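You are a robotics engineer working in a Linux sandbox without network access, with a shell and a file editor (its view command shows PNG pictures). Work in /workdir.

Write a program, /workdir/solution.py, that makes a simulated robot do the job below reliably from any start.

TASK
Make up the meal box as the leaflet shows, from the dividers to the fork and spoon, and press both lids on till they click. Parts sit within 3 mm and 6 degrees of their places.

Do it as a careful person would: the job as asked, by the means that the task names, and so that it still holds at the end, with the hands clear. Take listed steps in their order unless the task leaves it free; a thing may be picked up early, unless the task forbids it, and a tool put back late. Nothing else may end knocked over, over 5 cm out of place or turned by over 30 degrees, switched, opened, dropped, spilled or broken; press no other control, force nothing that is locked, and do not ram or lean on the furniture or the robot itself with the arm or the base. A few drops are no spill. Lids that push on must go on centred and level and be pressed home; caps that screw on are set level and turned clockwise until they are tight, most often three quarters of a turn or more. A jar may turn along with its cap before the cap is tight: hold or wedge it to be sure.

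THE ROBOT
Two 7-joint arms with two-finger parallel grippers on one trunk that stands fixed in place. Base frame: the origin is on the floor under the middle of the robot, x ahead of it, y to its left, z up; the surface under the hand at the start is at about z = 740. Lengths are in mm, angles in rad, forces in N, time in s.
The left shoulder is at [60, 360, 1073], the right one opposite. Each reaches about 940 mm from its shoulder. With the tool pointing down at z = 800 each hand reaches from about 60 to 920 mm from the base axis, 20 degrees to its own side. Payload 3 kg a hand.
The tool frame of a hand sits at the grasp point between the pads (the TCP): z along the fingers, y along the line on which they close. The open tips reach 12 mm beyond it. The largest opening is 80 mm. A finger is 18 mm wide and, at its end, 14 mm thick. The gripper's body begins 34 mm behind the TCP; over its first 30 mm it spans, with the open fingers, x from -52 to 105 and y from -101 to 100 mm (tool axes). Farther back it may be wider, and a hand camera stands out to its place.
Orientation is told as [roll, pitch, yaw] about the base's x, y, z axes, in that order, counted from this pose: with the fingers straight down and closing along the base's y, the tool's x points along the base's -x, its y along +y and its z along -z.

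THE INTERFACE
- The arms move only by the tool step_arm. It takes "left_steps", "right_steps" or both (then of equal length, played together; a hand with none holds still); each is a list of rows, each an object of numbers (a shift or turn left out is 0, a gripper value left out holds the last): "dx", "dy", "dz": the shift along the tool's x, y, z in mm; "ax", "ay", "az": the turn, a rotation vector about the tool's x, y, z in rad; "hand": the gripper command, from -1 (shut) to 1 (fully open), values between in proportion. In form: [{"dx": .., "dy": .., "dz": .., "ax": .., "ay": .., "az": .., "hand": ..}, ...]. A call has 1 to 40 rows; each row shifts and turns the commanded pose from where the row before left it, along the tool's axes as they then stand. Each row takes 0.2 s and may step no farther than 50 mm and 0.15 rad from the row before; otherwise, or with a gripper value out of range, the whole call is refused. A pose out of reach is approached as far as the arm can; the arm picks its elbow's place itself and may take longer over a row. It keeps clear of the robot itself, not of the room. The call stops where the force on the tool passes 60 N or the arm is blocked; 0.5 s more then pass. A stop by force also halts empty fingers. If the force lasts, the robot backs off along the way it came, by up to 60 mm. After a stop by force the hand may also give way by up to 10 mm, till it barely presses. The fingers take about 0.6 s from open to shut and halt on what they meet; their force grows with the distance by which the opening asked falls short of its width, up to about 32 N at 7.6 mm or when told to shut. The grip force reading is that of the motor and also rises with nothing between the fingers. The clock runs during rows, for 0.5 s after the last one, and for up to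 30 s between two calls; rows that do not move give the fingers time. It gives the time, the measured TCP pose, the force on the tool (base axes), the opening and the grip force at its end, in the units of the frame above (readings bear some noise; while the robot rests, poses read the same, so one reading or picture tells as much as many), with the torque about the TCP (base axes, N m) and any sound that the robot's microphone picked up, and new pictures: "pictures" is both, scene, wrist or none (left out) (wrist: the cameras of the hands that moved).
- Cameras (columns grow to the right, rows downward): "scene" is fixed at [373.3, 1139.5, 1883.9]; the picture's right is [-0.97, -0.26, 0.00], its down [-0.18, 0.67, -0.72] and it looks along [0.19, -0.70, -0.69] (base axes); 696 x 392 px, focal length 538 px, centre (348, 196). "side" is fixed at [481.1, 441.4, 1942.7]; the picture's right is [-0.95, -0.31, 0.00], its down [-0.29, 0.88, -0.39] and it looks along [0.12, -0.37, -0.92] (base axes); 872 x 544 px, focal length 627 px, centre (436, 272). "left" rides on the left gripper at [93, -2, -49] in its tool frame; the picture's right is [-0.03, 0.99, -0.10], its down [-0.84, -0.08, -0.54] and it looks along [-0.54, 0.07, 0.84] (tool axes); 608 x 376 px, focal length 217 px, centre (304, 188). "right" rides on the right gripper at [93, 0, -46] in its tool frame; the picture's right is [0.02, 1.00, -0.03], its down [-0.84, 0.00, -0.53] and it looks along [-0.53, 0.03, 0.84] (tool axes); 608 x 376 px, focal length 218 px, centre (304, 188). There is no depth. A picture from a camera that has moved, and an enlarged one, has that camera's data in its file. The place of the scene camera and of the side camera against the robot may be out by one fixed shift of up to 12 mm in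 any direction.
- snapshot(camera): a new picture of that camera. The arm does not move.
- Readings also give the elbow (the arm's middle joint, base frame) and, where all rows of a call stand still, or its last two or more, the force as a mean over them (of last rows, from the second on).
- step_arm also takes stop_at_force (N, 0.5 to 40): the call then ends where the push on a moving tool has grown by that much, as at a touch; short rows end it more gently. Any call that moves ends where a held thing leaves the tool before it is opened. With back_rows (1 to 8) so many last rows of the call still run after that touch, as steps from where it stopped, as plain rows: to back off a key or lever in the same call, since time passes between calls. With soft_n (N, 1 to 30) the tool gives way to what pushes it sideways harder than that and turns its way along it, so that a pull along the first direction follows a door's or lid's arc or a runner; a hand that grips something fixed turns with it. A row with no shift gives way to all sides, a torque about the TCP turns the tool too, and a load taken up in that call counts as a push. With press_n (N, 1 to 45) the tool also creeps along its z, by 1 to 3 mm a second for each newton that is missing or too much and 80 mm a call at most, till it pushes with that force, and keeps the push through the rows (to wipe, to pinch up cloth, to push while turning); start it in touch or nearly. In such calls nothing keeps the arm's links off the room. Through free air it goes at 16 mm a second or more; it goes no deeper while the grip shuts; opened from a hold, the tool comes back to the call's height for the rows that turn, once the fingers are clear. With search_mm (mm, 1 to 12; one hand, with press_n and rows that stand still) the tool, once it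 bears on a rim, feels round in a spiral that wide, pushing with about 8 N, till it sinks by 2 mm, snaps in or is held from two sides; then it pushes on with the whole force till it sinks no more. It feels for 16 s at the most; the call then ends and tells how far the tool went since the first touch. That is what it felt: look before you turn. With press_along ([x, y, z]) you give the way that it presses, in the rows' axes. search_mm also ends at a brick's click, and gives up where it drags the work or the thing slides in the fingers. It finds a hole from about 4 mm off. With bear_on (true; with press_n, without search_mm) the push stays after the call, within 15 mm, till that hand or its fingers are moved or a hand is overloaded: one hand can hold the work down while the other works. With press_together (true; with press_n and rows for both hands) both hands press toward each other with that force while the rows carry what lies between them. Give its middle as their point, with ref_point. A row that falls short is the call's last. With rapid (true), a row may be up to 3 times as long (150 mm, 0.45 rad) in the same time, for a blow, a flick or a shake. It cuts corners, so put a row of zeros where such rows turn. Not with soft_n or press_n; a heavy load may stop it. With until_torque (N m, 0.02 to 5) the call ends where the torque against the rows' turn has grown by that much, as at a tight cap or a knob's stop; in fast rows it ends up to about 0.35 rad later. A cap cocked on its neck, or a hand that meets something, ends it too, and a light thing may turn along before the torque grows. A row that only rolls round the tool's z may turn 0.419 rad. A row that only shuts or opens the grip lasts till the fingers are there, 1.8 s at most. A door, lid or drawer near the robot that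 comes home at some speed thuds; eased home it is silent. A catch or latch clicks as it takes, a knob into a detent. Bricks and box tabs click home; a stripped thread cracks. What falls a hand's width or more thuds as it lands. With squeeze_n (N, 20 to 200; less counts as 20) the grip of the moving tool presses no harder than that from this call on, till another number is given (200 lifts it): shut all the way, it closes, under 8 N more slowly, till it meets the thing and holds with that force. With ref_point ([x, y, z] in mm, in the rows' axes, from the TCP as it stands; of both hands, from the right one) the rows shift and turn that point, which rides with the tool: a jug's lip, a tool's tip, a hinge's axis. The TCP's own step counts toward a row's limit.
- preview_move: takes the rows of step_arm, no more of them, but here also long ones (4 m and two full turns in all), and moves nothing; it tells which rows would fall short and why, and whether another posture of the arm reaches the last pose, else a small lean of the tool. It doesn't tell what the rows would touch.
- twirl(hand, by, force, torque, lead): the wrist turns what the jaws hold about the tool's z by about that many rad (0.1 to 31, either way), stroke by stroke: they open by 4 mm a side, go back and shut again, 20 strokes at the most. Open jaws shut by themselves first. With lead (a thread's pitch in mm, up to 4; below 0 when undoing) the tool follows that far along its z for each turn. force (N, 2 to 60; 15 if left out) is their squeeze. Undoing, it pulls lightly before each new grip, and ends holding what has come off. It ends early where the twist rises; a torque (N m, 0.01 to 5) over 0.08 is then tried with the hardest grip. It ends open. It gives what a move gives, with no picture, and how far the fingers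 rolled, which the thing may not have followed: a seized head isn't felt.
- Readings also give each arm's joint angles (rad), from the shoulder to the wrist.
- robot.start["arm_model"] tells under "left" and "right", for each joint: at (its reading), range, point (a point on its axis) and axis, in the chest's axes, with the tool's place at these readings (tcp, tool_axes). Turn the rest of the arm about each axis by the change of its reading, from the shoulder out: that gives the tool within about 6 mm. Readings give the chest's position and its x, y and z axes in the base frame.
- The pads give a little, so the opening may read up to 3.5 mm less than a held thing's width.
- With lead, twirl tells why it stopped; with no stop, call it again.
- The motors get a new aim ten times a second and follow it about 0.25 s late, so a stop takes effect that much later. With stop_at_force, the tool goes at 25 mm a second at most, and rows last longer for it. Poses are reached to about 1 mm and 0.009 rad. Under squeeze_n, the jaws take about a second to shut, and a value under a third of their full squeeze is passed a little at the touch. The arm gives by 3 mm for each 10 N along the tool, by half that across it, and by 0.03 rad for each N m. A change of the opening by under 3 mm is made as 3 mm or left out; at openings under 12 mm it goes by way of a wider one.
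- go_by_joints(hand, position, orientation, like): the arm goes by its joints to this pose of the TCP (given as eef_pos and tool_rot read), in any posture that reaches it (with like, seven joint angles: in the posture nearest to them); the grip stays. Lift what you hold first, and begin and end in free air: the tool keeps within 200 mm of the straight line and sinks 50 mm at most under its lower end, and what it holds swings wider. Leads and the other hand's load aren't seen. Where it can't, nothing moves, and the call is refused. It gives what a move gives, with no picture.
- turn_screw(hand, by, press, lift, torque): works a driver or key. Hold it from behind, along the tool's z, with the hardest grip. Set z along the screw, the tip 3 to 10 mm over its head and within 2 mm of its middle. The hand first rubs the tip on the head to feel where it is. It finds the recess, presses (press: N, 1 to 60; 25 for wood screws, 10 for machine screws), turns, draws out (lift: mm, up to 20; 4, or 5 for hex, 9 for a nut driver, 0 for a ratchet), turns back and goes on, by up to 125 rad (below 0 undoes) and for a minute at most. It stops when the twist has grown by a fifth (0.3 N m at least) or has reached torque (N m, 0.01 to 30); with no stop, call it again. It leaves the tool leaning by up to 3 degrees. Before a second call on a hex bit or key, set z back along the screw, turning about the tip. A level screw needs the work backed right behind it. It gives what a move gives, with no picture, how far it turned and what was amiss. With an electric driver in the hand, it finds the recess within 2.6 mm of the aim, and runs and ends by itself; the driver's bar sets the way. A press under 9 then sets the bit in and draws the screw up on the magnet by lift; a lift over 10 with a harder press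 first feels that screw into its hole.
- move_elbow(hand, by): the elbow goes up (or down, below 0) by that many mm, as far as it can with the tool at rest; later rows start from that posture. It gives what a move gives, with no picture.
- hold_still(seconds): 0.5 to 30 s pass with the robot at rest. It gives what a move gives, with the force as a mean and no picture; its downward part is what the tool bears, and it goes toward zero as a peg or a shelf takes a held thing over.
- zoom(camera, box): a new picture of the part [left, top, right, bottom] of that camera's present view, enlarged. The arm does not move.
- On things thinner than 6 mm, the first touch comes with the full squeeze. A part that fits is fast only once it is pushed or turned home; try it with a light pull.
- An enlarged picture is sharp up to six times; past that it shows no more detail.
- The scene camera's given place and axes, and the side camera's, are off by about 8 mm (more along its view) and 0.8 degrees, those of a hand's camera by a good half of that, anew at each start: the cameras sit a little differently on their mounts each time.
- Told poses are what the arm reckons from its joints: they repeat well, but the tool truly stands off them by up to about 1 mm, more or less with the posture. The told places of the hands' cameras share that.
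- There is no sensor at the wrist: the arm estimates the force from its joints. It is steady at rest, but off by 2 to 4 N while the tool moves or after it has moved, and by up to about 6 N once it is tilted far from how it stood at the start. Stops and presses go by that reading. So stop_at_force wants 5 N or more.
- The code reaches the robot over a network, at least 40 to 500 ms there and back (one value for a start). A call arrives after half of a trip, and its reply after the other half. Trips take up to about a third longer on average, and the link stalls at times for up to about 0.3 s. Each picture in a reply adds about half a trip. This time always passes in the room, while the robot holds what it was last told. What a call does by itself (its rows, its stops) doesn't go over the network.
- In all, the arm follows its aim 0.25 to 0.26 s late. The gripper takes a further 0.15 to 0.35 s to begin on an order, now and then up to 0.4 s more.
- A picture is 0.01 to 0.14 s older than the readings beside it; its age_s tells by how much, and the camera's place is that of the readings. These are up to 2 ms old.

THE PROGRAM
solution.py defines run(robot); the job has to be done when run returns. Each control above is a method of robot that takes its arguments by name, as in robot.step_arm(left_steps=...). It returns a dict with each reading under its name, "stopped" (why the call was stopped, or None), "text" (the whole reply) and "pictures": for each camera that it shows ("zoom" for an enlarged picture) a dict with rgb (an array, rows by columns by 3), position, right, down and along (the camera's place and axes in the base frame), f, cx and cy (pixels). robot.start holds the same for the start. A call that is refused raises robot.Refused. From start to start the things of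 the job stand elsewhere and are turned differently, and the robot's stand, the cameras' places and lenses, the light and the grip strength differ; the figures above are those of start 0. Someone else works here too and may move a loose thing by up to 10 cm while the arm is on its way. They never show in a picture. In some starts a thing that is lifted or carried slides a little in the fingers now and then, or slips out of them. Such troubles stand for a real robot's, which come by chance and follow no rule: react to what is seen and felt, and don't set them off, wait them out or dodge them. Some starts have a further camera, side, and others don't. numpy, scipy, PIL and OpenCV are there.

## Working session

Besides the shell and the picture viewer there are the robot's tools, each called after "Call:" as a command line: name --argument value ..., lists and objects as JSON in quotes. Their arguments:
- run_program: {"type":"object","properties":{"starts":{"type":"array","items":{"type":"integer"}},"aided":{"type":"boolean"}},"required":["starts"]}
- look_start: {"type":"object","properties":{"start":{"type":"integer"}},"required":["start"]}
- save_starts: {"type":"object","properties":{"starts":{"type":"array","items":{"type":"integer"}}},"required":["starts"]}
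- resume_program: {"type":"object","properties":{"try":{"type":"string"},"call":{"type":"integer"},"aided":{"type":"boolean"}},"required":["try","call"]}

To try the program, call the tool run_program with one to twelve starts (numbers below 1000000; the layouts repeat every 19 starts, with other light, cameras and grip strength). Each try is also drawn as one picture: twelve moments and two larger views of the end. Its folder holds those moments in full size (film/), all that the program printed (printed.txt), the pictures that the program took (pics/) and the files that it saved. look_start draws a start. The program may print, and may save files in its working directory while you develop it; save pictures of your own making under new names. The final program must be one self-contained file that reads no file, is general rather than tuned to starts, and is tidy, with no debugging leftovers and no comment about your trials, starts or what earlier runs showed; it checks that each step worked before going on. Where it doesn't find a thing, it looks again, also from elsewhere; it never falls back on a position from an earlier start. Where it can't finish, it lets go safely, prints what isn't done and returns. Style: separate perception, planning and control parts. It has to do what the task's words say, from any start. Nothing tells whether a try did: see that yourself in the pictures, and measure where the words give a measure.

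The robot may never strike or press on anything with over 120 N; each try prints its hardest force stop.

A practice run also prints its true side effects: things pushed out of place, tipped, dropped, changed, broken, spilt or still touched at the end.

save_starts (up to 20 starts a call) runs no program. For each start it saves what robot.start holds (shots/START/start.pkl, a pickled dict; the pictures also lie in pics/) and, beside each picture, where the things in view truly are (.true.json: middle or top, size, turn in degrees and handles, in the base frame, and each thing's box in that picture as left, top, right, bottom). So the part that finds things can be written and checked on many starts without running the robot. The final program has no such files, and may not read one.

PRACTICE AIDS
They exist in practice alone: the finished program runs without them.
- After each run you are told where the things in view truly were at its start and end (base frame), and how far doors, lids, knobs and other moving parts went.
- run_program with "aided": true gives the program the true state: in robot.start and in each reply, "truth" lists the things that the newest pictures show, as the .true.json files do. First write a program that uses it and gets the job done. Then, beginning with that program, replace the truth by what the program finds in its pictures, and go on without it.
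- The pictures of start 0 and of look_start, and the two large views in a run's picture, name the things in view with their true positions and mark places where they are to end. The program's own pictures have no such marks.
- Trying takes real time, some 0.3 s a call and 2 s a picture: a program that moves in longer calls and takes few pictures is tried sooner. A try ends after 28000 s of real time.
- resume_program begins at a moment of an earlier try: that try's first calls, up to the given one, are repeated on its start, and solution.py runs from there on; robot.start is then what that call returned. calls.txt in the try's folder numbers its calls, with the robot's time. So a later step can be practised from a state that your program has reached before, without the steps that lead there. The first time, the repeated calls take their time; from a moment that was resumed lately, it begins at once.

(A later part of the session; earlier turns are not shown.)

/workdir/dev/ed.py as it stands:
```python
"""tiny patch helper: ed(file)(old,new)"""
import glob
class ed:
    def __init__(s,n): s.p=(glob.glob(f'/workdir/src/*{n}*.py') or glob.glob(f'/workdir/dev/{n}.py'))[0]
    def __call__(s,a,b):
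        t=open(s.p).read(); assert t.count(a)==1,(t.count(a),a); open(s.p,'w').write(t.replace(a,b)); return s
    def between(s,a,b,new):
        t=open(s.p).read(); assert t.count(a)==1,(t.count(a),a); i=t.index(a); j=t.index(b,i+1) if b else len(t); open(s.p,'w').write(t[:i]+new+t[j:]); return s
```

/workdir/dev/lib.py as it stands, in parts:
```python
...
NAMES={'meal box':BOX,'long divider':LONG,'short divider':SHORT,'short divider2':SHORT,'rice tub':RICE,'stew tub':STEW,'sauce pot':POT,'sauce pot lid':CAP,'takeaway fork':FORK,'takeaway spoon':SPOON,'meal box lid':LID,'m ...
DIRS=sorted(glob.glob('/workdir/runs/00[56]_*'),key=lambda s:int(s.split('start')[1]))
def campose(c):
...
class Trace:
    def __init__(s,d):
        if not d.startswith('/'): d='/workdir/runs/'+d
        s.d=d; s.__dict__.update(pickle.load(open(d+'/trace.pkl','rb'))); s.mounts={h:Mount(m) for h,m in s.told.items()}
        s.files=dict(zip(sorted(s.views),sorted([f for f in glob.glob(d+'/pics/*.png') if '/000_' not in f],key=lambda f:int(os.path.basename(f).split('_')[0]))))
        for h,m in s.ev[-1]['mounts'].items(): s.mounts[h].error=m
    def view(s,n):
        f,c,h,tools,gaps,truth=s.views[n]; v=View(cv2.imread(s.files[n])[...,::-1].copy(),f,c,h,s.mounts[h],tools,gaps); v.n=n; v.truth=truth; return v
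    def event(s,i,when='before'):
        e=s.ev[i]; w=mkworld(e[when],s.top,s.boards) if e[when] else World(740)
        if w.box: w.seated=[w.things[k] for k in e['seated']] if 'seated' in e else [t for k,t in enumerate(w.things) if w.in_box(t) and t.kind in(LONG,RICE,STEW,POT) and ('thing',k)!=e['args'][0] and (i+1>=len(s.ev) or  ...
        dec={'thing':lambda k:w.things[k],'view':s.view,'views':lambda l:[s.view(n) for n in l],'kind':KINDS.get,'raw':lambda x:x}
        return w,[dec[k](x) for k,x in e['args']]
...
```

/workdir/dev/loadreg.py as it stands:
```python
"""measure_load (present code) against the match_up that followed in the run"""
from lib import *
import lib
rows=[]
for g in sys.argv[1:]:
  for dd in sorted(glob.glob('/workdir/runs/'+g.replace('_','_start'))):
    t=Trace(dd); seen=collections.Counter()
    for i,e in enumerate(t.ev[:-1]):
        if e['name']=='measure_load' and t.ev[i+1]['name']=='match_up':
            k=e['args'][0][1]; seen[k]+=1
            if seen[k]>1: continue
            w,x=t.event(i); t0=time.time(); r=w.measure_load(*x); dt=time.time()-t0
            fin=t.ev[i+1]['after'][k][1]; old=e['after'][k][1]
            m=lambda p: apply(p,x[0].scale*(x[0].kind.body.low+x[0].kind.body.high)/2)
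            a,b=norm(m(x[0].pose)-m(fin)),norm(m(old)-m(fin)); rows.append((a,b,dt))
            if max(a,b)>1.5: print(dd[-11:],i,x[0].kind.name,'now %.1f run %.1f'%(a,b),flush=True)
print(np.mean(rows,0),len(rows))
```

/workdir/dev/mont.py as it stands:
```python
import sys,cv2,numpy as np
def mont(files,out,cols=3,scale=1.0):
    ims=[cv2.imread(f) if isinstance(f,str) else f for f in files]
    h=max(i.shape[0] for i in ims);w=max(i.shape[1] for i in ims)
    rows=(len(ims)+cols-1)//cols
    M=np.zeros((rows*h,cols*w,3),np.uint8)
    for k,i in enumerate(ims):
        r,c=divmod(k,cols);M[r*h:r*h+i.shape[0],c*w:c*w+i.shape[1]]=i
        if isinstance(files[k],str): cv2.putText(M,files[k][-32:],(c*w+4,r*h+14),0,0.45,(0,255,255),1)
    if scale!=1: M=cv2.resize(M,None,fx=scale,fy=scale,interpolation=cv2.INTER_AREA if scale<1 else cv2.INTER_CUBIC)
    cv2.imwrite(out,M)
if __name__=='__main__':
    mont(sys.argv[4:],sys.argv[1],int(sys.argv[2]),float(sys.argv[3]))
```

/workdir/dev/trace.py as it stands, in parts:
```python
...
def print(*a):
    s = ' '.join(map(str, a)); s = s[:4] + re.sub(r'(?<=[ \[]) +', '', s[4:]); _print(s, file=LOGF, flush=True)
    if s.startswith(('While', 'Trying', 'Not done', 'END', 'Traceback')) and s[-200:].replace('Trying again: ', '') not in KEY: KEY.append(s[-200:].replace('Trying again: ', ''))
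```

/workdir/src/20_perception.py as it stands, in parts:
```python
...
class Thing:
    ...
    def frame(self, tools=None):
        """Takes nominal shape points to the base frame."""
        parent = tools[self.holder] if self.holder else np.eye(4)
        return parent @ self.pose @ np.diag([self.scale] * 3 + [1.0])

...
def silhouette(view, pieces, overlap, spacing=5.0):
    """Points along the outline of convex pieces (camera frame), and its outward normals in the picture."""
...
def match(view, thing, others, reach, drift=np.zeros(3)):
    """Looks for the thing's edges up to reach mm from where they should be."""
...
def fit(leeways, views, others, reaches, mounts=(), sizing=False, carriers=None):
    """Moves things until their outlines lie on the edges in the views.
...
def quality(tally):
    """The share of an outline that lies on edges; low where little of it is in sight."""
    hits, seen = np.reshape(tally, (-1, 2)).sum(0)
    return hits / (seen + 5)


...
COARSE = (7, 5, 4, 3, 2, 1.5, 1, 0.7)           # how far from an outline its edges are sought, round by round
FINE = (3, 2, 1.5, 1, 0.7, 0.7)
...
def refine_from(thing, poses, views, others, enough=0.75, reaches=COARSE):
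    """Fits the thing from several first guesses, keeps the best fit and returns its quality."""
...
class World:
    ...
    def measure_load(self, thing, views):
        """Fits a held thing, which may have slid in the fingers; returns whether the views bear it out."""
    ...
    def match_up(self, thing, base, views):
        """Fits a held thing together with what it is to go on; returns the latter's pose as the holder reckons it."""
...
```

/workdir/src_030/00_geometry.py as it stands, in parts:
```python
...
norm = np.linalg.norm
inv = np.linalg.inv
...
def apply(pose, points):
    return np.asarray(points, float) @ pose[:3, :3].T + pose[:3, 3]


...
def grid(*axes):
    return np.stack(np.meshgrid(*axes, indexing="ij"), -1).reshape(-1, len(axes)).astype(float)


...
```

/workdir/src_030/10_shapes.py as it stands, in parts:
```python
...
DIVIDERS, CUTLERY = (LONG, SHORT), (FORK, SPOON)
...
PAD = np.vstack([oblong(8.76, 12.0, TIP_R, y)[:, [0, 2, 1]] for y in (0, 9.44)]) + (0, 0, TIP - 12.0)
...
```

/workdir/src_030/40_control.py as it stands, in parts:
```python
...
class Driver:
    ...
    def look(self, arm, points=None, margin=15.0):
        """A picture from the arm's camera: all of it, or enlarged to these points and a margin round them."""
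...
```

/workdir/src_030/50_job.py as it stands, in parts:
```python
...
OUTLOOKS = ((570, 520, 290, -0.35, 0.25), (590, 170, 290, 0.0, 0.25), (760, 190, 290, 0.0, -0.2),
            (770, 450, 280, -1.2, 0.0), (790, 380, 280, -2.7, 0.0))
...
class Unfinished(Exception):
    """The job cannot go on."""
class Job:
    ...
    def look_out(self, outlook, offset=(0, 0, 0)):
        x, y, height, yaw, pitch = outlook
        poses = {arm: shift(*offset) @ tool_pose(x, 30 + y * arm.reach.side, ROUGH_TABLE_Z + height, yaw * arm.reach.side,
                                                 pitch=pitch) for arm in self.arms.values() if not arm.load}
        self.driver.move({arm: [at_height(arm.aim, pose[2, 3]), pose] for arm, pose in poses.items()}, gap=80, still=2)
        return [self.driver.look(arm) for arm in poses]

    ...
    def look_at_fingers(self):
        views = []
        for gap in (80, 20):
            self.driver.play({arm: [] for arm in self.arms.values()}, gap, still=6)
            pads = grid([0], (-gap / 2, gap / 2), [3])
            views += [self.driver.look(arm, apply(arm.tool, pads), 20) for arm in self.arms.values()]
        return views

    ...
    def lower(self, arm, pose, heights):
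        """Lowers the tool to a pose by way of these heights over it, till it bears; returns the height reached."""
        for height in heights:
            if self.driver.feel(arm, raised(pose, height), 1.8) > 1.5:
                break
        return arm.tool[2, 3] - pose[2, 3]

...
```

```bash
cd /workdir/dev; python3 - <<'EOF'
from ed import ed
e=ed('perception')
e.between('def align_on_fingers(mount, views):','def tilted_guesses','''def pad_contrasts(view, shifts):
    """For each shift of the camera, how much the outline of its own hand's pads runs from dark to light."""
    light = np.log(cv2.GaussianBlur(view.rgb.mean(2, dtype=np.float32), (0, 0), view.focal / 200) + 30)
    pads = [apply(inv(view.camera) @ finger.frame(view.tools), PAD) for finger in view.fingers]
    points, normals = silhouette(view, pads, False, view.focal / 40)
    pixels = view.pixels((points - shifts[:, None]).reshape(-1, 3)).reshape(len(shifts), -1, 2)
    inside, outside = (cv2.remap(light, np.float32(pixels + side * normals * view.focal / 70), None, cv2.INTER_LINEAR,
                                 borderMode=cv2.BORDER_REPLICATE) for side in (-1, 1))
    return np.clip(outside - inside, -0.2, 0.2).mean(1)


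def align_on_fingers(mount, views):
    """Finds roughly where a camera sits, from its views of its own hand's pads."""
    mount.error, trials = np.zeros(6), []
    shifts = grid(np.arange(-15, 16, 1.5), np.arange(-15, 16, 1.5), np.arange(-27, 28, 1.5))
    contrasts = sum(pad_contrasts(view, shifts) for view in views)
    for _ in range(4):
        guess = shifts[contrasts.argmax()]
        contrasts[norm(shifts - guess, axis=1) < 4] = -np.inf
        mount.error = np.r_[guess, 0, 0, 0]
        fit({}, views, [], (2, 2, 1.5, 1, 1), [mount])
        hits = sum(match(view, finger, [], 0.7).hits.sum() for view in views for finger in view.fingers)
        trials.append((hits, mount.error))
    mount.error = max(trials, key=lambda trial: trial[0])[1]


''')
EOF
cat > alignreg.py <<'EOF'
from lib import *
for g in sys.argv[1:]:
  for dd in sorted(glob.glob('/workdir/runs/'+g.replace('_','_start'))):
    if not os.path.exists(dd+'/trace.pkl') or not glob.glob(dd+'/pics/*.png'): continue
    t=Trace(dd); out=[]
    for h,m in t.mounts.items():
        ref=m.error.copy(); vs=[t.view(n) for n in (5,6,8,9) if t.views[n][2]==h]; t0=time.time()
        align_on_fingers(m,vs); ms=[match(v,f,[],.7) for v in vs for f in v.fingers]
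        out.append(f"{m.error[:3].round(0)} off {norm((m.error-ref)[:3]):.1f} q{sum(x.hits.sum() for x in ms)/sum(len(x.hits) for x in ms):.2f}")
    print(dd[14:],*out,f"{time.time()-t0:.1f}s")
EOF
python3 alignreg.py '030_*' '028_*' '027_*' '026_*' '018_*'
```

```text
030_start40 [-1. -4. -0.] off 0.2 q0.84 [  2. -10. -10.] off 0.8 q0.85 0.2s
030_start43 [ 0. -0. -2.] off 1.0 q0.83 [-3.  2. 13.] off 0.7 q0.84 0.2s
030_start46 [-1.  1.  5.] off 0.7 q0.85 [-3.  5. -8.] off 1.1 q0.81 0.2s
030_start51 [1. 1. 4.] off 1.2 q0.89 [ 3.  1. -2.] off 0.9 q0.84 0.2s
030_start52 [ 1. -2.  8.] off 0.6 q0.89 [-0.  2.  4.] off 1.0 q0.90 0.2s
030_start53 [5. 1. 0.] off 0.2 q0.89 [ 3. -4.  4.] off 1.6 q0.85 0.2s
030_start54 [ 8. -2.  6.] off 5.0 q0.87 [0. 3. 1.] off 0.6 q0.84 0.2s
030_start56 [-3.  4.  3.] off 0.5 q0.84 [ 1. -1. -8.] off 0.7 q0.85 0.2s
030_start57 [-0. -4.  7.] off 0.8 q0.89 [ 4. -1.  1.] off 1.0 q0.86 0.2s
030_start58 [-0. -4.  1.] off 0.8 q0.85 [0. 0. 3.] off 1.0 q0.88 0.2s
030_start59 [ 1.  2. -3.] off 0.8 q0.80 [ 0. -1. -2.] off 0.5 q0.87 0.2s
030_start60 [ 2.  4. -2.] off 0.3 q0.82 [3. 2. 2.] off 0.7 q0.82 0.2s
028_start32 [2. 0. 2.] off 1.0 q0.85 [3. 5. 5.] off 0.8 q0.85 0.2s
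028_start36 [ 3. -3.  8.] off 0.4 q0.86 [ 0. -0.  4.] off 1.1 q0.86 0.2s
028_start38 [ 0. -2.  9.] off 0.9 q0.86 [ 4.  1. -1.] off 0.7 q0.85 0.2s
028_start39 [ 0.  0. -1.] off 0.3 q0.83 [ 4. -3.  3.] off 0.6 q0.87 0.2s
028_start40 [-1. -4. -0.] off 0.1 q0.84 [  2. -10. -10.] off 0.9 q0.85 0.2s
028_start41 [ 1.  2. 11.] off 0.4 q0.86 [-1. -1.  5.] off 0.5 q0.82 0.2s
028_start42 [-4. -1. -9.] off 1.0 q0.86 [-4. -1.  2.] off 1.4 q0.89 0.2s
028_start43 [ 0. -0. -2.] off 1.2 q0.83 [-3.  2. 13.] off 0.5 q0.84 0.2s
028_start45 [-3.  0. -0.] off 0.3 q0.84 [-1. -7. -2.] off 1.1 q0.88 0.2s
028_start46 [-1.  1.  5.] off 0.7 q0.85 [-3.  5. -8.] off 1.0 q0.81 0.2s
028_start47 [-1. -2.  4.] off 1.0 q0.88 [ -3.   0. -11.] off 1.0 q0.83 0.2s
028_start48 [ 2.  2. -0.] off 0.2 q0.83 [3. 1. 6.] off 0.2 q0.85 0.2s
027_start19 [-1. -2.  4.] off 1.2 q0.93 [ 6. -7. -4.] off 0.5 q0.85 0.2s
027_start23 [ 0. -3. -3.] off 1.2 q0.85 [ 1.  5. -5.] off 0.0 q0.82 0.2s
027_start24 [-1.  4. -4.] off 0.4 q0.84 [-1. -1. -5.] off 1.1 q0.82 0.2s
027_start26 [-1. -3.  3.] off 1.3 q0.89 [ 4. -1.  3.] off 0.7 q0.86 0.2s
027_start27 [ 5.  2. -6.] off 0.8 q0.85 [-1.  2. -1.] off 0.8 q0.84 0.2s
027_start29 [ 4. -1.  1.] off 0.8 q0.86 [3. 3. 5.] off 0.9 q0.87 0.2s
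027_start30 [ 1.  1. -8.] off 1.0 q0.80 [-1. -2. -4.] off 0.7 q0.87 0.2s
027_start31 [ 0. -1. -5.] off 1.0 q0.84 [ -3.  -0. -10.] off 0.2 q0.86 0.2s
027_start32 [2. 0. 2.] off 1.0 q0.85 [3. 5. 5.] off 0.8 q0.85 0.2s
027_start33 [ 3.  1. -6.] off 0.3 q0.84 [-1. -0.  3.] off 0.7 q0.84 0.2s
027_start36 [ 3. -3.  8.] off 0.3 q0.87 [ 0. -0.  4.] off 1.2 q0.86 0.2s
027_start55 [ 1. -6. -8.] off 0.7 q0.84 [-4.  2. -2.] off 0.3 q0.85 0.2s
026_start10 [4. 0. 1.] off 0.9 q0.85 [ 0. -1. -2.] off 0.2 q0.84 0.2s
026_start11 [-1.  1. -2.] off 0.7 q0.79 [-3.  1. -5.] off 0.7 q0.82 0.2s
026_start17 [-0. -2. -1.] off 0.5 q0.83 [3. 1. 6.] off 0.4 q0.85 0.2s
026_start19 [-1. -1.  4.] off 0.8 q0.92 [ 6. -8. -4.] off 0.7 q0.85 0.2s
026_start20 [-2. -1. -4.] off 0.9 q0.83 [-1. -1.  2.] off 1.0 q0.88 0.2s
026_start21 [2. 1. 6.] off 0.3 q0.81 [-4. -1. -3.] off 0.3 q0.83 0.2s
026_start22 [ -8.   2. -14.] off 0.4 q0.80 [-1.  0. -3.] off 1.5 q0.81 0.2s
026_start23 [ 0. -3. -2.] off 1.2 q0.84 [ 1.  5. -5.] off 0.0 q0.82 0.2s
026_start25 [ 7. -1.  3.] off 0.9 q0.83 [ 1. -7.  8.] off 0.7 q0.95 0.2s
026_start28 [  2.  -4. -11.] off 1.1 q0.87 [-4.  0. -3.] off 1.1 q0.84 0.2s
026_start33 [ 3.  0. -7.] off 0.9 q0.88 [-1. -0.  3.] off 0.7 q0.84 0.2s
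026_start55 [ 1. -6. -8.] off 0.4 q0.85 [-4.  2. -3.] off 1.2 q0.87 0.2s
018_start10 [4. 0. 1.] off 0.9 q0.85 [ 0. -1. -2.] off 0.2 q0.84 0.2s
018_start11 [-1.  1. -2.] off 0.7 q0.79 [-3.  1. -5.] off 0.7 q0.82 0.2s
018_start12 [ 6. -1.  3.] off 0.4 q0.88 [-1. -1.  4.] off 0.6 q0.92 0.2s
018_start13 [-4. -1.  5.] off 0.3 q0.84 [1. 2. 1.] off 0.6 q0.82 0.2s
018_start15 [ 2.  1. -5.] off 0.6 q0.84 [-1. -1.  9.] off 0.3 q0.88 0.2s
018_start16 [1. 2. 2.] off 1.2 q0.87 [-3.  7. -7.] off 0.1 q0.84 0.2s
018_start17 [-0. -2. -1.] off 0.6 q0.83 [3. 1. 6.] off 0.3 q0.85 0.2s
018_start18 [ 2. -2. -5.] off 1.2 q0.87 [-6.  2.  4.] off 0.4 q0.85 0.2s
018_start4 [-2.  1.  5.] off 0.7 q0.83 [2. 2. 4.] off 1.5 q0.89 0.2s
018_start5 [ 2.  2. 10.] off 0.2 q0.86 [ -2.   0. -14.] off 0.3 q0.83 0.2s
018_start7 [ 5.  2. -2.] off 0.1 q0.84 [ 2.  1. -0.] off 0.7 q0.84 0.2s
018_start8 [ 0. -2. -4.] off 0.2 q0.84 [ 5.  3. 15.] off 0.3 q0.86 0.2s
```

```bash
cd /workdir/dev; python3 - <<'EOF'
from ed import ed
e=ed('perception')
e('''    """Finds roughly where a camera sits, from its views of its own hand's pads."""''','''    """Finds roughly where a camera sits, from its views of its own hand's pads; returns whether these bear it out."""''')
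e('''        hits = sum(match(view, finger, [], 0.7).hits.sum() for view in views for finger in view.fingers)
        trials.append((hits, mount.error))
    mount.error = max(trials, key=lambda trial: trial[0])[1]
''','''        hits = np.concatenate([match(view, finger, [], 0.7).hits for view in views for finger in view.fingers])
        trials.append((quality((hits.sum(), len(hits))), mount.error))
    merit, mount.error = max(trials, key=lambda trial: trial[0])
    return merit > 0.55
''')
e=ed('job')
e('''        views = self.look_out(OUTLOOKS[0])
        close_views = self.look_at_fingers()
        for mount in mounts:
            align_on_fingers(mount, [view for view in close_views if view.mount is mount])
        views += [view for outlook in OUTLOOKS[1:] for view in self.look_out(outlook)]
''','''        views, close_views = [], []
        for outlook in OUTLOOKS:
            views += self.look_out(outlook)
            close_views = close_views or self.align_cameras()
        if not close_views:
            raise Unfinished("the hands' cameras do not show the fingers")
''')
e('''    def look_at_fingers(self):
        views = []
''','''    def align_cameras(self):
        """Finds roughly how the cameras sit on the hands; returns the views of the fingers, or none if they did not serve."""
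        views = []
''')
e('''            views += [self.driver.look(arm, apply(arm.tool, pads), 20) for arm in self.arms.values()]
        return views
''','''            views += [self.driver.look(arm, apply(arm.tool, pads), 25) for arm in self.arms.values()]
        aligned = [align_on_fingers(arm.mount, [view for view in views if view.hand == hand]) for hand, arm in self.arms.items()]
        return views if all(aligned) else []
''')
e.between('''        if thing.kind in DIVIDERS:
            # An end that misses''','''        return self.lower(arm, seated, (3, -1)''','')
EOF
python3 - <<'EOF'
from lib import *
import lib
_r=lib.refine
def r2(thing,views,others,reaches=COARSE):
    p=thing.pose; t=_r(thing,views,others,reaches); print('  ',len(reaches),'from',(p-ref)[:3,3].round(1),'to',(thing.pose-ref)[:3,3].round(1),t.astype(int).tolist(),round(quality(t),2)); return t
lib.refine=r2
for d,i in (('030_start51',20),('028_start41',49),('028_start48',49)):
    t=Trace(d); w,x=t.event(i); ref=t.ev[i+1]['after'][t.ev[i]['args'][0][1]][1]; print(d); w.measure_load(*x)
    print((x[0].pose-ref)[:3,3]); w.match_up(x[0],w.box,x[1]); print('after match_up',(x[0].pose-ref)[:3,3])
EOF
```

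```text
030_start51
   8 from [-1.3  0.5  0.7] to [-3.5 -0.1 -2.2] [[96, 105], [223, 228], [32, 45], [43, 60]] 0.89
   5 from [-3.5 -0.1 -2.2] to [-3.7 -0.1 -2.3] [[95, 104], [224, 229], [31, 44], [40, 58]] 0.89
   5 from [-3.5 -0.1 -2.2] to [-3.7 -0.1 -2.3] [[95, 104], [224, 229], [31, 44], [40, 58]] 0.89
[-3.72 -0.12 -2.34]
after match_up [-2.1  -0.01 -0.25]
028_start41
   8 from [ 0.4  0.2 -5.9] to [ 4.7  0.1 -4.3] [[9, 20], [25, 54], [84, 124], [154, 258]] 0.59
   8 from [0.4 0.2 0.1] to [ 0.3  0.  -0.1] [[12, 22], [31, 62], [90, 119], [162, 243]] 0.65
   8 from [0.4 0.2 6.1] to [ 0.1 -0.2  2.8] [[22, 28], [73, 73], [105, 132], [213, 261]] 0.83
   8 from [ 0.4  0.2 12.1] to [ 0.6  0.6 11.1] [[9, 38], [39, 100], [47, 121], [113, 237]] 0.42
   8 from [ 2.5  0.2 -6.1] to [ 4.7  0.2 -4.3] [[8, 20], [26, 55], [80, 125], [158, 261]] 0.58
   8 from [-1.7  0.2 -6.1] to [ 0.   0.1 -0.2] [[10, 22], [30, 62], [87, 118], [168, 240]] 0.66
   8 from [ 5.2  0.2 -6.7] to [ 6.7  0.4 -3.9] [[9, 23], [22, 60], [56, 95], [117, 188]] 0.55
   8 from [-4.5  0.2 -6.8] to [-1.1  0.2 -3.7] [[10, 20], [31, 52], [60, 103], [118, 211]] 0.56
   8 from [ 8.4  0.2 -5.9] to [ 3.3  0.1 -2.2] [[4, 17], [16, 51], [84, 124], [180, 261]] 0.62
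   8 from [-7.6  0.2 -5.9] to [ 1.   0.1 -3.6] [[7, 24], [16, 63], [38, 107], [95, 222]] 0.37
   8 from [ 2.5  0.2 -0.1] to [ 0.1 -0.2  2.9] [[23, 28], [73, 73], [106, 133], [211, 262]] 0.82
   8 from [2.5 0.2 5.9] to [ 0.1 -0.2  2.8] [[22, 28], [73, 73], [105, 132], [212, 260]] 0.83
   8 from [ 2.5  0.2 11.9] to [ 3.8  0.7 10.3] [[9, 37], [44, 99], [47, 122], [119, 240]] 0.44
   8 from [-1.7  0.2 -0.1] to [ 0.4 -0.  -0.1] [[11, 22], [29, 62], [87, 118], [167, 243]] 0.65
   8 from [-1.7  0.2  5.9] to [ 0.1 -0.2  2.8] [[22, 28], [72, 73], [106, 133], [214, 262]] 0.83
   8 from [-1.7  0.2 11.9] to [-1.7  0.4  9.9] [[7, 33], [49, 89], [52, 128], [128, 253]] 0.46
   8 from [ 5.2  0.2 -0.7] to [ 7.9  0.1 -0.7] [[5, 32], [17, 85], [56, 118], [97, 236]] 0.37
   8 from [5.2 0.2 5.3] to [5.7 0.5 3.8] [[9, 35], [30, 91], [53, 81], [119, 161]] 0.57
   8 from [ 5.2  0.2 11.3] to [ 5.7  0.3 11.3] [[7, 40], [37, 108], [55, 105], [134, 211]] 0.5
   8 from [-4.5  0.2 -0.8] to [ 1.   0.  -0.3] [[10, 20], [30, 62], [93, 120], [180, 243]] 0.7
   8 from [-4.5  0.2  5.2] to [-0.2 -0.1  3.1] [[21, 29], [72, 73], [85, 131], [200, 260]] 0.76
   8 from [-4.5  0.2 11.2] to [-5.1  0.3  9.8] [[11, 33], [57, 89], [47, 131], [115, 263]] 0.44
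   8 from [8.4 0.2 0.1] to [5.6 0.  1. ] [[3, 22], [19, 59], [92, 148], [204, 291]] 0.61
   8 from [8.4 0.2 6.1] to [5.2 0.1 6.6] [[9, 27], [31, 71], [59, 137], [126, 271]] 0.44
   8 from [ 8.4  0.2 12.1] to [ 8.3  0.3 11.7] [[9, 30], [34, 76], [45, 135], [103, 239]] 0.39
   8 from [10.5  0.2 -6.1] to [ 9.3 -0.1 -5.5] [[3, 15], [16, 47], [75, 130], [166, 267]] 0.56
   8 from [ 6.3  0.2 -6.1] to [ 4.6  0.2 -4.1] [[5, 19], [14, 48], [81, 112], [165, 233]] 0.64
   8 from [13.2  0.2 -6.7] to [ 7.8  0.3 -2.9] [[7, 22], [25, 57], [63, 125], [138, 248]] 0.51
   8 from [ 3.5  0.2 -6.8] to [ 3.   0.  -5.3] [[6, 16], [10, 46], [60, 107], [122, 217]] 0.51
   8 from [-7.6  0.2  0.1] to [-2.3  0.   0.1] [[7, 28], [22, 74], [41, 116], [86, 241]] 0.34
   8 from [-7.6  0.2  6.1] to [-3.4 -0.   4. ] [[8, 32], [39, 85], [61, 129], [131, 255]] 0.47
   8 from [-7.6  0.2 12.1] to [-3.6  0.2  9.3] [[10, 44], [42, 118], [55, 121], [136, 240]] 0.46
   8 from [-5.5  0.2 -6.1] to [ 0.5  0.1 -2.8] [[6, 25], [19, 66], [52, 119], [107, 250]] 0.4
   8 from [-9.7  0.2 -6.1] to [ 2.3 -0.1 -3.5] [[5, 23], [17, 61], [66, 121], [125, 253]] 0.46
   8 from [-2.8  0.2 -6.7] to [ 0.3  0.2 -3.1] [[5, 31], [13, 83], [19, 82], [51, 178]] 0.23
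   8 from [-12.5   0.2  -6.8] to [-2.8  0.2 -0.6] [[4, 25], [22, 64], [61, 106], [114, 231]] 0.47
   8 from [10.5  0.2 -0.1] to [ 0.2 -0.1  2.8] [[21, 28], [72, 73], [106, 133], [210, 263]] 0.81
   8 from [10.5  0.2  5.9] to [9.6 0.3 5.2] [[8, 28], [26, 72], [81, 136], [170, 265]] 0.56
   8 from [10.5  0.2 11.9] to [12.1  0.3 10.6] [[9, 32], [43, 85], [52, 125], [106, 228]] 0.44
   8 from [ 6.3  0.2 -0.1] to [-0.1  0.2  1.1] [[6, 23], [36, 58], [57, 132], [138, 269]] 0.49
   8 from [6.3 0.2 5.9] to [0.9 0.1 6.1] [[6, 26], [32, 66], [67, 144], [141, 284]] 0.47
   8 from [ 6.3  0.2 11.9] to [ 6.6  0.2 11.6] [[14, 27], [38, 72], [47, 138], [107, 253]] 0.42
   8 from [13.2  0.2 -0.7] to [4.5 0.2 0.9] [[10, 26], [45, 68], [61, 136], [143, 271]] 0.51
   8 from [13.2  0.2  5.3] to [9.6 0.5 7.2] [[8, 31], [41, 83], [47, 124], [138, 245]] 0.48
   8 from [13.2  0.2 11.3] to [13.8 -0.   9.3] [[13, 34], [46, 87], [42, 82], [96, 163]] 0.53
   8 from [ 3.5  0.2 -0.8] to [2.5 0.3 0.4] [[6, 17], [19, 51], [68, 142], [145, 287]] 0.47
   8 from [3.5 0.2 5.2] to [-0.5  0.3  4.5] [[6, 23], [26, 61], [64, 151], [157, 303]] 0.47
   8 from [ 3.5  0.2 11.2] to [ 0.1  0.5 11. ] [[6, 29], [33, 76], [56, 152], [145, 296]] 0.43
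   8 from [-5.5  0.2 -0.1] to [-2.5  0.2 -2.1] [[4, 29], [15, 79], [45, 107], [81, 223]] 0.33
   8 from [-5.5  0.2  5.9] to [-3.3 -0.   4. ] [[8, 32], [41, 85], [62, 130], [136, 257]] 0.49
   8 from [-5.5  0.2 11.9] to [-4.  -0.2 10.6] [[7, 47], [47, 123], [55, 118], [135, 234]] 0.46
   8 from [-9.7  0.2 -0.1] to [-1.9  0.   0.6] [[6, 27], [23, 71], [74, 118], [153, 238]] 0.56
   8 from [-9.7  0.2  5.9] to [ 0.1 -0.2  2.9] [[15, 29], [52, 76], [105, 132], [209, 260]] 0.76
   8 from [-9.7  0.2 11.9] to [-10.8   0.1  10.8] [[10, 39], [51, 105], [41, 124], [93, 247]] 0.38
   8 from [-2.8  0.2 -0.7] to [4.4 0.  0.3] [[9, 37], [24, 100], [44, 122], [107, 242]] 0.36
   8 from [-2.8  0.2  5.3] to [2.1 0.  5. ] [[5, 45], [33, 119], [27, 95], [75, 185]] 0.31
   8 from [-2.8  0.2 11.3] to [-0.7  0.2 10.8] [[10, 49], [44, 131], [28, 66], [84, 131]] 0.43
   8 from [-12.5   0.2  -0.8] to [-1.7 -0.   0.6] [[4, 26], [19, 70], [78, 119], [154, 237]] 0.56
   8 from [-12.5   0.2   5.2] to [-10.3   0.2   4.2] [[13, 35], [42, 89], [36, 119], [71, 243]] 0.33
   8 from [-12.5   0.2  11.2] to [-12.1   0.1  10.3] [[12, 39], [45, 104], [45, 123], [97, 247]] 0.38
[ 0.14 -0.17  2.85]
after match_up [ 0.35 -0.15  2.75]
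028_start48
   8 from [ 0.8  0.2 -3.5] to [ 1.2  0.1 -0.9] [[8, 20], [25, 51], [47, 99], [112, 219]] 0.49
   8 from [0.8 0.2 2.5] to [0.1 0.  3.4] [[21, 24], [62, 64], [93, 120], [216, 258]] 0.83
   8 from [0.8 0.2 8.5] to [0.1 0.  3.5] [[22, 24], [60, 63], [93, 119], [205, 259]] 0.81
   8 from [ 0.8  0.2 14.5] to [-1.5  0.5 14.9] [[12, 32], [49, 85], [31, 117], [64, 237]] 0.33
   8 from [ 3.   0.2 -3.6] to [ 1.5  0.1 -1.2] [[9, 20], [23, 51], [47, 99], [111, 219]] 0.48
   8 from [-1.4  0.2 -3.7] to [-0.3 -0.  -0.1] [[7, 20], [16, 57], [69, 98], [148, 212]] 0.61
   8 from [ 5.9  0.2 -4.3] to [ 7.2  0.1 -4.5] [[2, 18], [12, 49], [33, 70], [88, 154]] 0.46
   8 from [-4.3  0.2 -4.5] to [-0.4 -0.  -0.2] [[5, 20], [15, 58], [67, 97], [142, 210]] 0.59
   8 from [ 8.8  0.2 -3.5] to [ 2.8 -0.  -1. ] [[3, 25], [8, 67], [79, 111], [180, 240]] 0.6
   8 from [-7.2  0.2 -3.5] to [-0.5  0.2 -5. ] [[2, 16], [13, 43], [29, 82], [65, 181]] 0.33
   8 from [3.  0.2 2.4] to [0.1 0.  3.4] [[23, 24], [61, 63], [93, 119], [214, 259]] 0.83
   8 from [3.  0.2 8.4] to [-0.   0.   4.2] [[19, 24], [56, 64], [79, 125], [172, 269]] 0.67
   8 from [ 3.   0.2 14.4] to [ 0.4  0.5 15.2] [[11, 31], [48, 83], [28, 115], [67, 236]] 0.33
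   8 from [-1.4  0.2  2.3] to [0.1 0.1 3.1] [[8, 21], [42, 63], [75, 119], [206, 249]] 0.72
   8 from [-1.4  0.2  8.3] to [-0.3 -0.1  3.7] [[22, 24], [59, 63], [75, 119], [182, 254]] 0.73
   8 from [-1.4  0.2 14.3] to [-3.5  0.4 14.1] [[11, 34], [42, 91], [26, 119], [54, 243]] 0.27
   8 from [5.9 0.2 1.7] to [0.  0.1 3.7] [[21, 23], [57, 63], [93, 119], [217, 272]] 0.8
   8 from [5.9 0.2 7.7] to [1.8 0.  6.3] [[7, 20], [38, 57], [53, 127], [115, 260]] 0.45
   8 from [ 5.9  0.2 13.7] to [ 7.1  0.2 14.7] [[13, 28], [45, 75], [42, 78], [106, 160]] 0.6
   8 from [-4.3  0.2  1.5] to [-0.7  0.2  1. ] [[3, 31], [17, 84], [52, 109], [124, 236]] 0.42
   8 from [-4.3  0.2  7.5] to [-2.3  0.   4.5] [[14, 26], [38, 70], [53, 116], [141, 246]] 0.53
   8 from [-4.3  0.2 13.5] to [-6.3  0.3 12.1] [[11, 35], [35, 98], [40, 131], [82, 267]] 0.31
   8 from [8.8 0.2 2.5] to [ 1.5 -0.2  2.9] [[10, 25], [29, 65], [54, 120], [133, 261]] 0.47
   8 from [8.8 0.2 8.5] to [6.8 0.1 7. ] [[9, 37], [35, 100], [57, 139], [126, 284]] 0.4
   8 from [ 8.8  0.2 14.5] to [10.3  0.1 14.6] [[11, 40], [38, 106], [45, 128], [72, 236]] 0.32
   8 from [11.   0.2 -3.6] to [ 2.4 -0.1 -0.8] [[2, 25], [8, 67], [77, 109], [177, 240]] 0.59
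   8 from [ 6.6  0.2 -3.7] to [ 3.5 -0.1 -1.4] [[3, 24], [5, 70], [75, 109], [179, 236]] 0.59
   8 from [13.9  0.2 -4.3] to [13.6  0.1 -2.9] [[5, 22], [12, 58], [43, 90], [98, 203]] 0.42
   8 from [ 3.7  0.2 -4.5] to [ 2.3  0.3 -3.2] [[6, 35], [12, 93], [48, 104], [99, 220]] 0.36
   8 from [-7.2  0.2  2.5] to [-5.1  0.1  1.6] [[2, 18], [11, 55], [37, 96], [120, 208]] 0.45
   8 from [-7.2  0.2  8.5] to [0.  0.  3.6] [[22, 24], [57, 63], [94, 120], [206, 260]] 0.8
   8 from [-7.2  0.2 14.5] to [-3.7  0.   9.8] [[9, 22], [24, 58], [76, 122], [166, 253]] 0.6
   8 from [-5.   0.2 -3.6] to [-0.8  0.2 -5.2] [[2, 16], [12, 42], [23, 64], [60, 156]] 0.34
   8 from [-9.4  0.2 -3.7] to [-9.7  0.2 -0.5] [[3, 18], [12, 50], [37, 84], [72, 178]] 0.37
   8 from [-2.1  0.2 -4.3] to [ 4.2  0.2 -2.4] [[4, 16], [20, 43], [26, 98], [80, 207]] 0.35
   8 from [-12.3   0.2  -4.5] to [-7.1  0.2 -1. ] [[3, 17], [14, 52], [38, 86], [91, 181]] 0.43
   8 from [11.   0.2  2.4] to [0.2 0.  3.5] [[23, 25], [62, 64], [93, 119], [205, 259]] 0.81
   8 from [11.   0.2  8.4] to [11.8  0.1  7.5] [[7, 30], [35, 77], [53, 129], [128, 264]] 0.44
   8 from [11.   0.2 14.4] to [13.1  0.2 13.8] [[12, 37], [38, 99], [48, 123], [101, 229]] 0.4
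   8 from [6.6 0.2 2.3] to [ 4.4 -0.1  2.6] [[7, 36], [28, 95], [49, 131], [121, 283]] 0.37
   8 from [6.6 0.2 8.3] to [5.9 0.1 7.5] [[5, 36], [34, 100], [60, 137], [124, 284]] 0.4
   8 from [ 6.6  0.2 14.3] to [ 6.8  0.2 14.6] [[10, 44], [30, 116], [39, 136], [63, 254]] 0.26
   8 from [13.9  0.2  1.7] to [6.  0.1 3. ] [[8, 20], [32, 56], [49, 130], [96, 267]] 0.39
   8 from [13.9  0.2  7.7] to [11.8  0.2  9.8] [[9, 28], [43, 77], [56, 118], [126, 241]] 0.5
   8 from [13.9  0.2 13.7] to [15.   0.2 11.6] [[10, 32], [33, 85], [42, 81], [109, 159]] 0.54
   8 from [3.7 0.2 1.5] to [-3.9  0.3  0.5] [[8, 41], [15, 106], [51, 123], [110, 263]] 0.34
   8 from [3.7 0.2 7.5] to [ 2.1 -0.   6.6] [[6, 42], [30, 115], [43, 150], [119, 309]] 0.32
   8 from [ 3.7  0.2 13.5] to [ 3.2  0.3 14.1] [[8, 47], [34, 124], [44, 148], [75, 279]] 0.27
   8 from [-5.   0.2  2.4] to [-2.   0.1 -0.7] [[4, 16], [17, 44], [33, 102], [82, 233]] 0.34
   8 from [-5.   0.2  8.4] to [-1.7  0.2  6.8] [[8, 23], [44, 62], [68, 128], [172, 261]] 0.61
   8 from [-5.   0.2 14.4] to [-3.9  0.  10. ] [[8, 22], [25, 57], [76, 123], [164, 252]] 0.59
   8 from [-9.4  0.2  2.3] to [-3.3 -0.   1. ] [[4, 22], [19, 56], [45, 97], [123, 211]] 0.49
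   8 from [-9.4  0.2  8.3] to [0.  0.  3.5] [[22, 24], [59, 63], [93, 120], [206, 259]] 0.81
   8 from [-9.4  0.2 14.3] to [-8.5  0.2 10.8] [[6, 27], [30, 73], [29, 124], [93, 257]] 0.33
   8 from [-2.1  0.2  1.7] to [0.1 0.3 1.8] [[4, 17], [18, 46], [27, 125], [68, 269]] 0.25
   8 from [-2.1  0.2  7.7] to [0.9 0.  7. ] [[4, 20], [30, 52], [37, 118], [99, 244]] 0.39
   8 from [-2.1  0.2 13.7] to [-1.7  0.3 11. ] [[4, 18], [14, 51], [31, 113], [65, 228]] 0.27
   8 from [-12.3   0.2   1.5] to [-2.  -0.1  0.6] [[6, 23], [26, 58], [58, 99], [143, 213]] 0.59
   8 from [-12.3   0.2   7.5] to [-1.  -0.   4.1] [[19, 24], [56, 64], [68, 118], [164, 253]] 0.66
   8 from [-12.3   0.2  13.5] to [-11.8   0.2  11.2] [[9, 29], [34, 80], [41, 123], [68, 255]] 0.31
[0.1  0.01 3.41]
after match_up [0.05 0.03 3.4 ]
```

```bash
cd /workdir/dev; python3 - <<'EOF'
from ed import ed
e=ed('perception')
e("""    drifting = np.isin(np.arange(limits[-1]), [slots[key] for key, _ in drifts.values()])
""","")
e("""        restraint = stiffness * np.where(drifting, max(reach, 1) ** 2, 1)       # rough matches must not shift the cameras
        normal, pull = np.diag(restraint), -restraint * state
""","""        normal, pull = np.diag(stiffness), -stiffness * state
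""")
e("""        merit = refine_from(thing, guesses, views, self.things, enough=0.85)
        if thing.kind.folds:
""","""        fits = [(refine_from(thing, poses, views, self.things, 0.85, reaches), thing.pose)
                for poses, reaches in (([before], FINE), (guesses, COARSE))]
        merit, thing.pose = max(fits, key=lambda each: each[0])
        if thing.kind.folds:
""")
EOF
(python3 loadreg.py '030_5[1-3,6]' > /tmp/a.txt &  python3 loadreg.py '030_[46]*' '030_57' > /tmp/b.txt; wait); cat /tmp/a.txt /tmp/b.txt
```

```text
030_start51 20 long divider now 1.2 run 4.3
[0.48 0.59 1.69] 29
030_start57 35 short divider now 1.5 run 1.6
030_start57 70 fork now 2.0 run 2.0
[0.48 0.48 1.85] 50
```

```bash
cd /workdir; for s in 52 59; do echo == $s; n=$(grep -n "take spoon" runs/030_start$s/trace.txt | head -1 | cut -d: -f1); sed -n "$((n-1)),\$p" runs/030_start$s/trace.txt | grep -v "missing" | cut -c1-130 | head -62; done
```

```text
== 52
  E77 measure spoon[637.7 -444.2 741.6] -> True d[0. -0.5 0.1 -1. 0.3 -0.1] | spoon:95/241,95/150
#332 take spoon[637.7 -444.2 741.6]
   pick right [5.7 0. 18.5] z[0.0, 0.0, -1.0] open 19 cost 3.0
   #336 r stop_8 z760.7 F[0 -2 -2] g18.7 touch 
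Trying again: the fingers met something on the way to the spoon.
  E79 measure spoon[638.5 -444.6 741.7] -> True d[0.7 0.6 0. 0.5 -0.1 0.3] | spoon:95/169,80/154
#341 take spoon[638.5 -444.6 741.7]
   pick right [5.7 -2.6 21.9] z[0.3, 0.14, -0.94] open 25 cost 24.1
   #345 r stop_8 z758.3 F[-2 -3 2] g25.6 
   #346 r squee200 z758.3 F[-2 0 2] g0.0 
   #347 r squee200 z758.3 F[-2 0 2] g25.9 
Trying again: the fingers did not close on the spoon.
  E81 measure spoon[654.3 -446.6 741.5] -> True d[7.1 14.5 -0.8 2.4 0.4 6.8] | spoon:88/210,81/152
#352 take spoon[654.3 -446.6 741.5]
   pick right [5.7 2.7 22.2] z[0.43, -0.13, -0.89] open 25 cost 21.1
   #356 r stop_8 z765.7 F[-2 -2 0] g24.8 touch 
Trying again: the fingers met something on the way to the spoon.
  E83 measure spoon[655.5 -447.4 741.4] -> True d[1.3 0.5 -0.2 -2.1 -0. 0. ] | spoon:91/162,98/162
#361 take spoon[655.5 -447.4 741.4]
   pick right [5.7 -2.6 21.9] z[0.3, 0.14, -0.94] open 25 cost 50.5
   #366 r stop_8 z759.0 F[-2 -1 3] g25.6 
   #367 r squee200 z758.0 F[-2 -2 2] g0.0 
   #368 r squee200 z758.0 F[-2 -2 2] g25.9 
Trying again: the fingers did not close on the spoon.
  E85 measure spoon[668.9 -450.9 740.3] -> True d[9. 9.6 -1.8 -8.3 -1.3 0.4] | spoon:63/161,43/149
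#373 take spoon[668.9 -450.9 740.3]
   pick right [5.7 -2.3 20. ] z[0.3, 0.14, -0.94] open 25 cost 42.2
   #377 r stop_8 z762.0 F[-1 -2 1] g24.8 touch 
Trying again: the fingers met something on the way to the spoon.
  E87 measure spoon[672.9 -453.6 741.7] -> True d[4.3 3. 1.4 8.7 1. 1.8] | spoon:98/245,85/154
#382 take spoon[672.9 -453.6 741.7]
   
Trying again: the spoon could not be taken where it lay.
  E88 measure spoon[673. -453.8 741.7] -> True d[0.1 -0. -0. -0.3 -0. -0. ] | spoon:86/157,95/154
#386 take spoon[673. -453.8 741.7]
   
Trying again: the spoon could not be taken where it lay.
  E89 measure spoon[673.2 -453.9 741.1] -> True d[0.3 0.4 -0.6 2.7 -0.5 -0.3] | spoon:88/165,81/144
#390 take spoon[673.2 -453.9 741.1]
   
Trying again: the spoon could not be taken where it lay.
  E90 measure spoon[672.8 -453.7 740.7] -> True d[-0.5 -0.5 -0.3 -1.8 0.2 0.2] | spoon:86/146,95/225
#394 take spoon[672.8 -453.7 740.7]
   
Trying again: the spoon could not be taken where it lay.
  E91 measure spoon[673. -453.5 741.7] -> True d[0. 0.3 1. -0.3 0.3 0.2] | spoon:94/225,94/157
#398 take spoon[673. -453.5 741.7]
   
Trying again: the spoon could not be taken where it lay.
  E92 measure spoon[672.7 -453.6 741.5] -> True d[-0.1 -0.4 -0.2 -0.6 0.2 -0.1] | spoon:98/181,96/148
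#402 take spoon[672.7 -453.6 741.5]
   
Trying again: the spoon could not be taken where it lay.
  E93 measure spoon[672.9 -453.6 741.5] -> True d[0.1 0.2 -0.1 -0.1 -0.1 -0.2] | spoon:99/152,97/228
#406 take spoon[672.9 -453.6 741.5]
   
Trying again: the spoon could not be taken where it lay.
  E94 measure spoon[672.8 -453.7 741.4] -> True d[-0. -0.1 -0. -0. 0. 0.1] | spoon:98/227,99/152
#410 take spoon[672.8 -453.7 741.4]
   
Trying again: the spoon could not be taken where it lay.
  E95 measure spoon[672.9 -453.6 741.4] -> True d[0. 0.1 0. -0.1 0. 0. ] | spoon:96/157,98/211
== 59
  E80 measure spoon[617.7 -258.9 756.3] -> True d[0.8 0.3 -0.9 -0.7 -0.6 -0.1] | spoon:97/171,96/240
#335 take spoon[617.7 -258.9 756.3]
   pick right [6.2 2.5 20.9] z[0.0, -0.15, -0.99] open 26 cost 11.6
   #340 r stop_8 z774.3 F[-1 1 0] g25.6 touch 
Trying again: the fingers met something on the way to the spoon.
  E82 measure spoon[617.9 -258.6 756.8] -> True d[0. -0.3 0.5 0.9 0.1 0.1] | spoon:95/208,99/161
#345 take spoon[617.9 -258.6 756.8]
   pick left [-4.1 0. 20.7] z[-0.43, 0.0, -0.9] open 21 cost 26.7
   #352 l stop_8 z780.8 F[0 0 2] g20.7 touch 
Trying again: the fingers met something on the way to the spoon.
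  E84 measure spoon[618. -258.6 756. ] -> True d[-0. -0.1 -0.7 -0.4 0.1 0.1] | spoon:98/242,96/178
#360 take spoon[618. -258.6 756. ]
   
Trying again: the spoon could not be taken where it lay.
  E85 measure spoon[618.1 -258.3 756.7] -> True d[0. -0.4 0.7 -1.1 0.1 0.1] | spoon:98/166,77/159
#364 take spoon[618.1 -258.3 756.7]
   pick right [-47.7 2. 18. ] z[0.3, -0.14, -0.94] open 31 cost 30.3
   #368 r stop_8 z771.3 F[0 1 0] g31.3 
   #369 r squee200 z771.8 F[-1 0 2] g0.0 
   #370 r squee200 z771.0 F[0 1 0] g31.0 
Trying again: the fingers did not close on the spoon.
  E87 measure spoon[623.5 -252.8 756.5] -> True d[-0.4 -7.6 -0.4 0.8 -0. -0.7] | spoon:97/158,94/215
#375 take spoon[623.5 -252.8 756.5]
   pick right [-14.5 0. 18.8] z[-0.15, 0.0, -0.99] open 22 cost 58.4
   #379 r stop_8 z778.7 F[-2 1 0] g21.8 touch 
Trying again: the fingers met something on the way to the spoon.
  E89 measure spoon[623.6 -252.7 756.8] -> True d[-0.1 -0.2 0.4 -0.4 0.1 0.1] | spoon:96/248,97/156
#384 take spoon[623.6 -252.7 756.8]
   
Trying again: the spoon could not be taken where it lay.
  E90 measure spoon[623.7 -252.7 756.7] -> True d[-0.1 -0. -0.2 0.4 -0. -0.1] | spoon:94/157,88/205
#388 take spoon[623.7 -252.7 756.7]
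   
Trying again: the spoon could not be taken where it lay.
  E91 measure spoon[623.8 -253. 756.9] -> True d[-0.2 0.1 0.2 -0.4 0. 0.1] | spoon:97/237,96/155
#392 take spoon[623.8 -253. 756.9]
   
Trying again: the spoon could not be taken where it lay.
  E92 measure spoon[623.7 -252.7 756.7] -> True d[0.2 -0.1 -0.1 0.4 0.1 0.1] | spoon:80/155,97/234
#396 take spoon[623.7 -252.7 756.7]
   pick right [-31.1 0. 16.7] z[0.15, 0.0, -0.99] open 24 cost 61.0
   #401 r stop_8 z776.4 F[0 -1 2] g24.0 touch 
Trying again: the fingers met something on the way to the spoon.
  E94 measure spoon[624.2 -252.7 757. ] -> True d[-0.4 -0.6 0.2 -2.1 -0.1 -0. ] | spoon:96/156,78/166
#406 take spoon[624.2 -252.7 757. ]
   
Trying again: the spoon could not be taken where it lay.
  E95 measure spoon[623.7 -252.6 756.7] -> True d[0.5 0.5 -0.2 2.5 -0.1 -0.2] | spoon:99/163,92/209
#410 take spoon[623.7 -252.6 756.7]
   
Trying again: the spoon could not be taken where it lay.
  E96 measure spoon[623.9 -252.7 756.5] -> True d[-0.2 -0.1 -0.2 -0.7 0.2 0.1] | spoon:98/239,92/156
#414 take spoon[623.9 -252.7 756.5]
   
Trying again: the spoon could not be taken where it lay.
  E97 measure spoon[624. -252.7 756.7] -> True d[-0.1 -0.1 0.1 0.1 -0.1 0. ] | spoon:83/155,95/184
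#418 take spoon[624. -252.7 756.7]
   
Trying again: the spoon could not be taken where it lay.
  E98 measure spoon[623.9 -252.6 756.8] -> True d[0.1 -0. 0.1 0.1 0.1 0. ] | spoon:98/244,79/155
#422 take spoon[623.9 -252.6 756.8]
   
```

```bash
cd /workdir/dev; python3 raw.py 3 0.9 030_52:E77:E78 030_59:E80:E81 030_52:E87; sed -n '/^def handle\|^def cutlery\|^FORK\|^SPOON/,+12p' ../src/10_shapes.py | head -70
```

```text
def cutlery_kind(name, pieces, on, off):
    over = shift(z=12) @ turn(X * np.pi)
    mirrored = [np.vstack([points, np.multiply(points, (1, -1, 1))]) for points in (on, off)]
    return Kind(name, Body(pieces), [Outline("green", pieces)], Pattern("green", 2.5, *mirrored),
                faces=(np.eye(4), over))


def fork_kind():
    pieces = loft((-82.2, -78, -68, -45, -20, 2, 18, 25, 35, 43, 50),
                  (3.2, 6.6, 7.1, 6.4, 5, 3.8, 4, 6.7, 11.6, 12.6, 12.7),
                  (1.8, 1.7, 1.85, 4.1, 7.4, 9.5, 8.35, 5.7, 3.6, 2.2, 2.1),
                  (0.9, 2.3, 1.9, 1.9, 2.1, 2.8, 2.1, 1.55, 1.15, 1, 1))
    tines = [loft((49, 66, 82.2), (2.2, 2, 0.7), (1.4, 4.05, 10.1), (1, 1, 0.6), side * np.array([10.25, 9.45, 9.05]))
```

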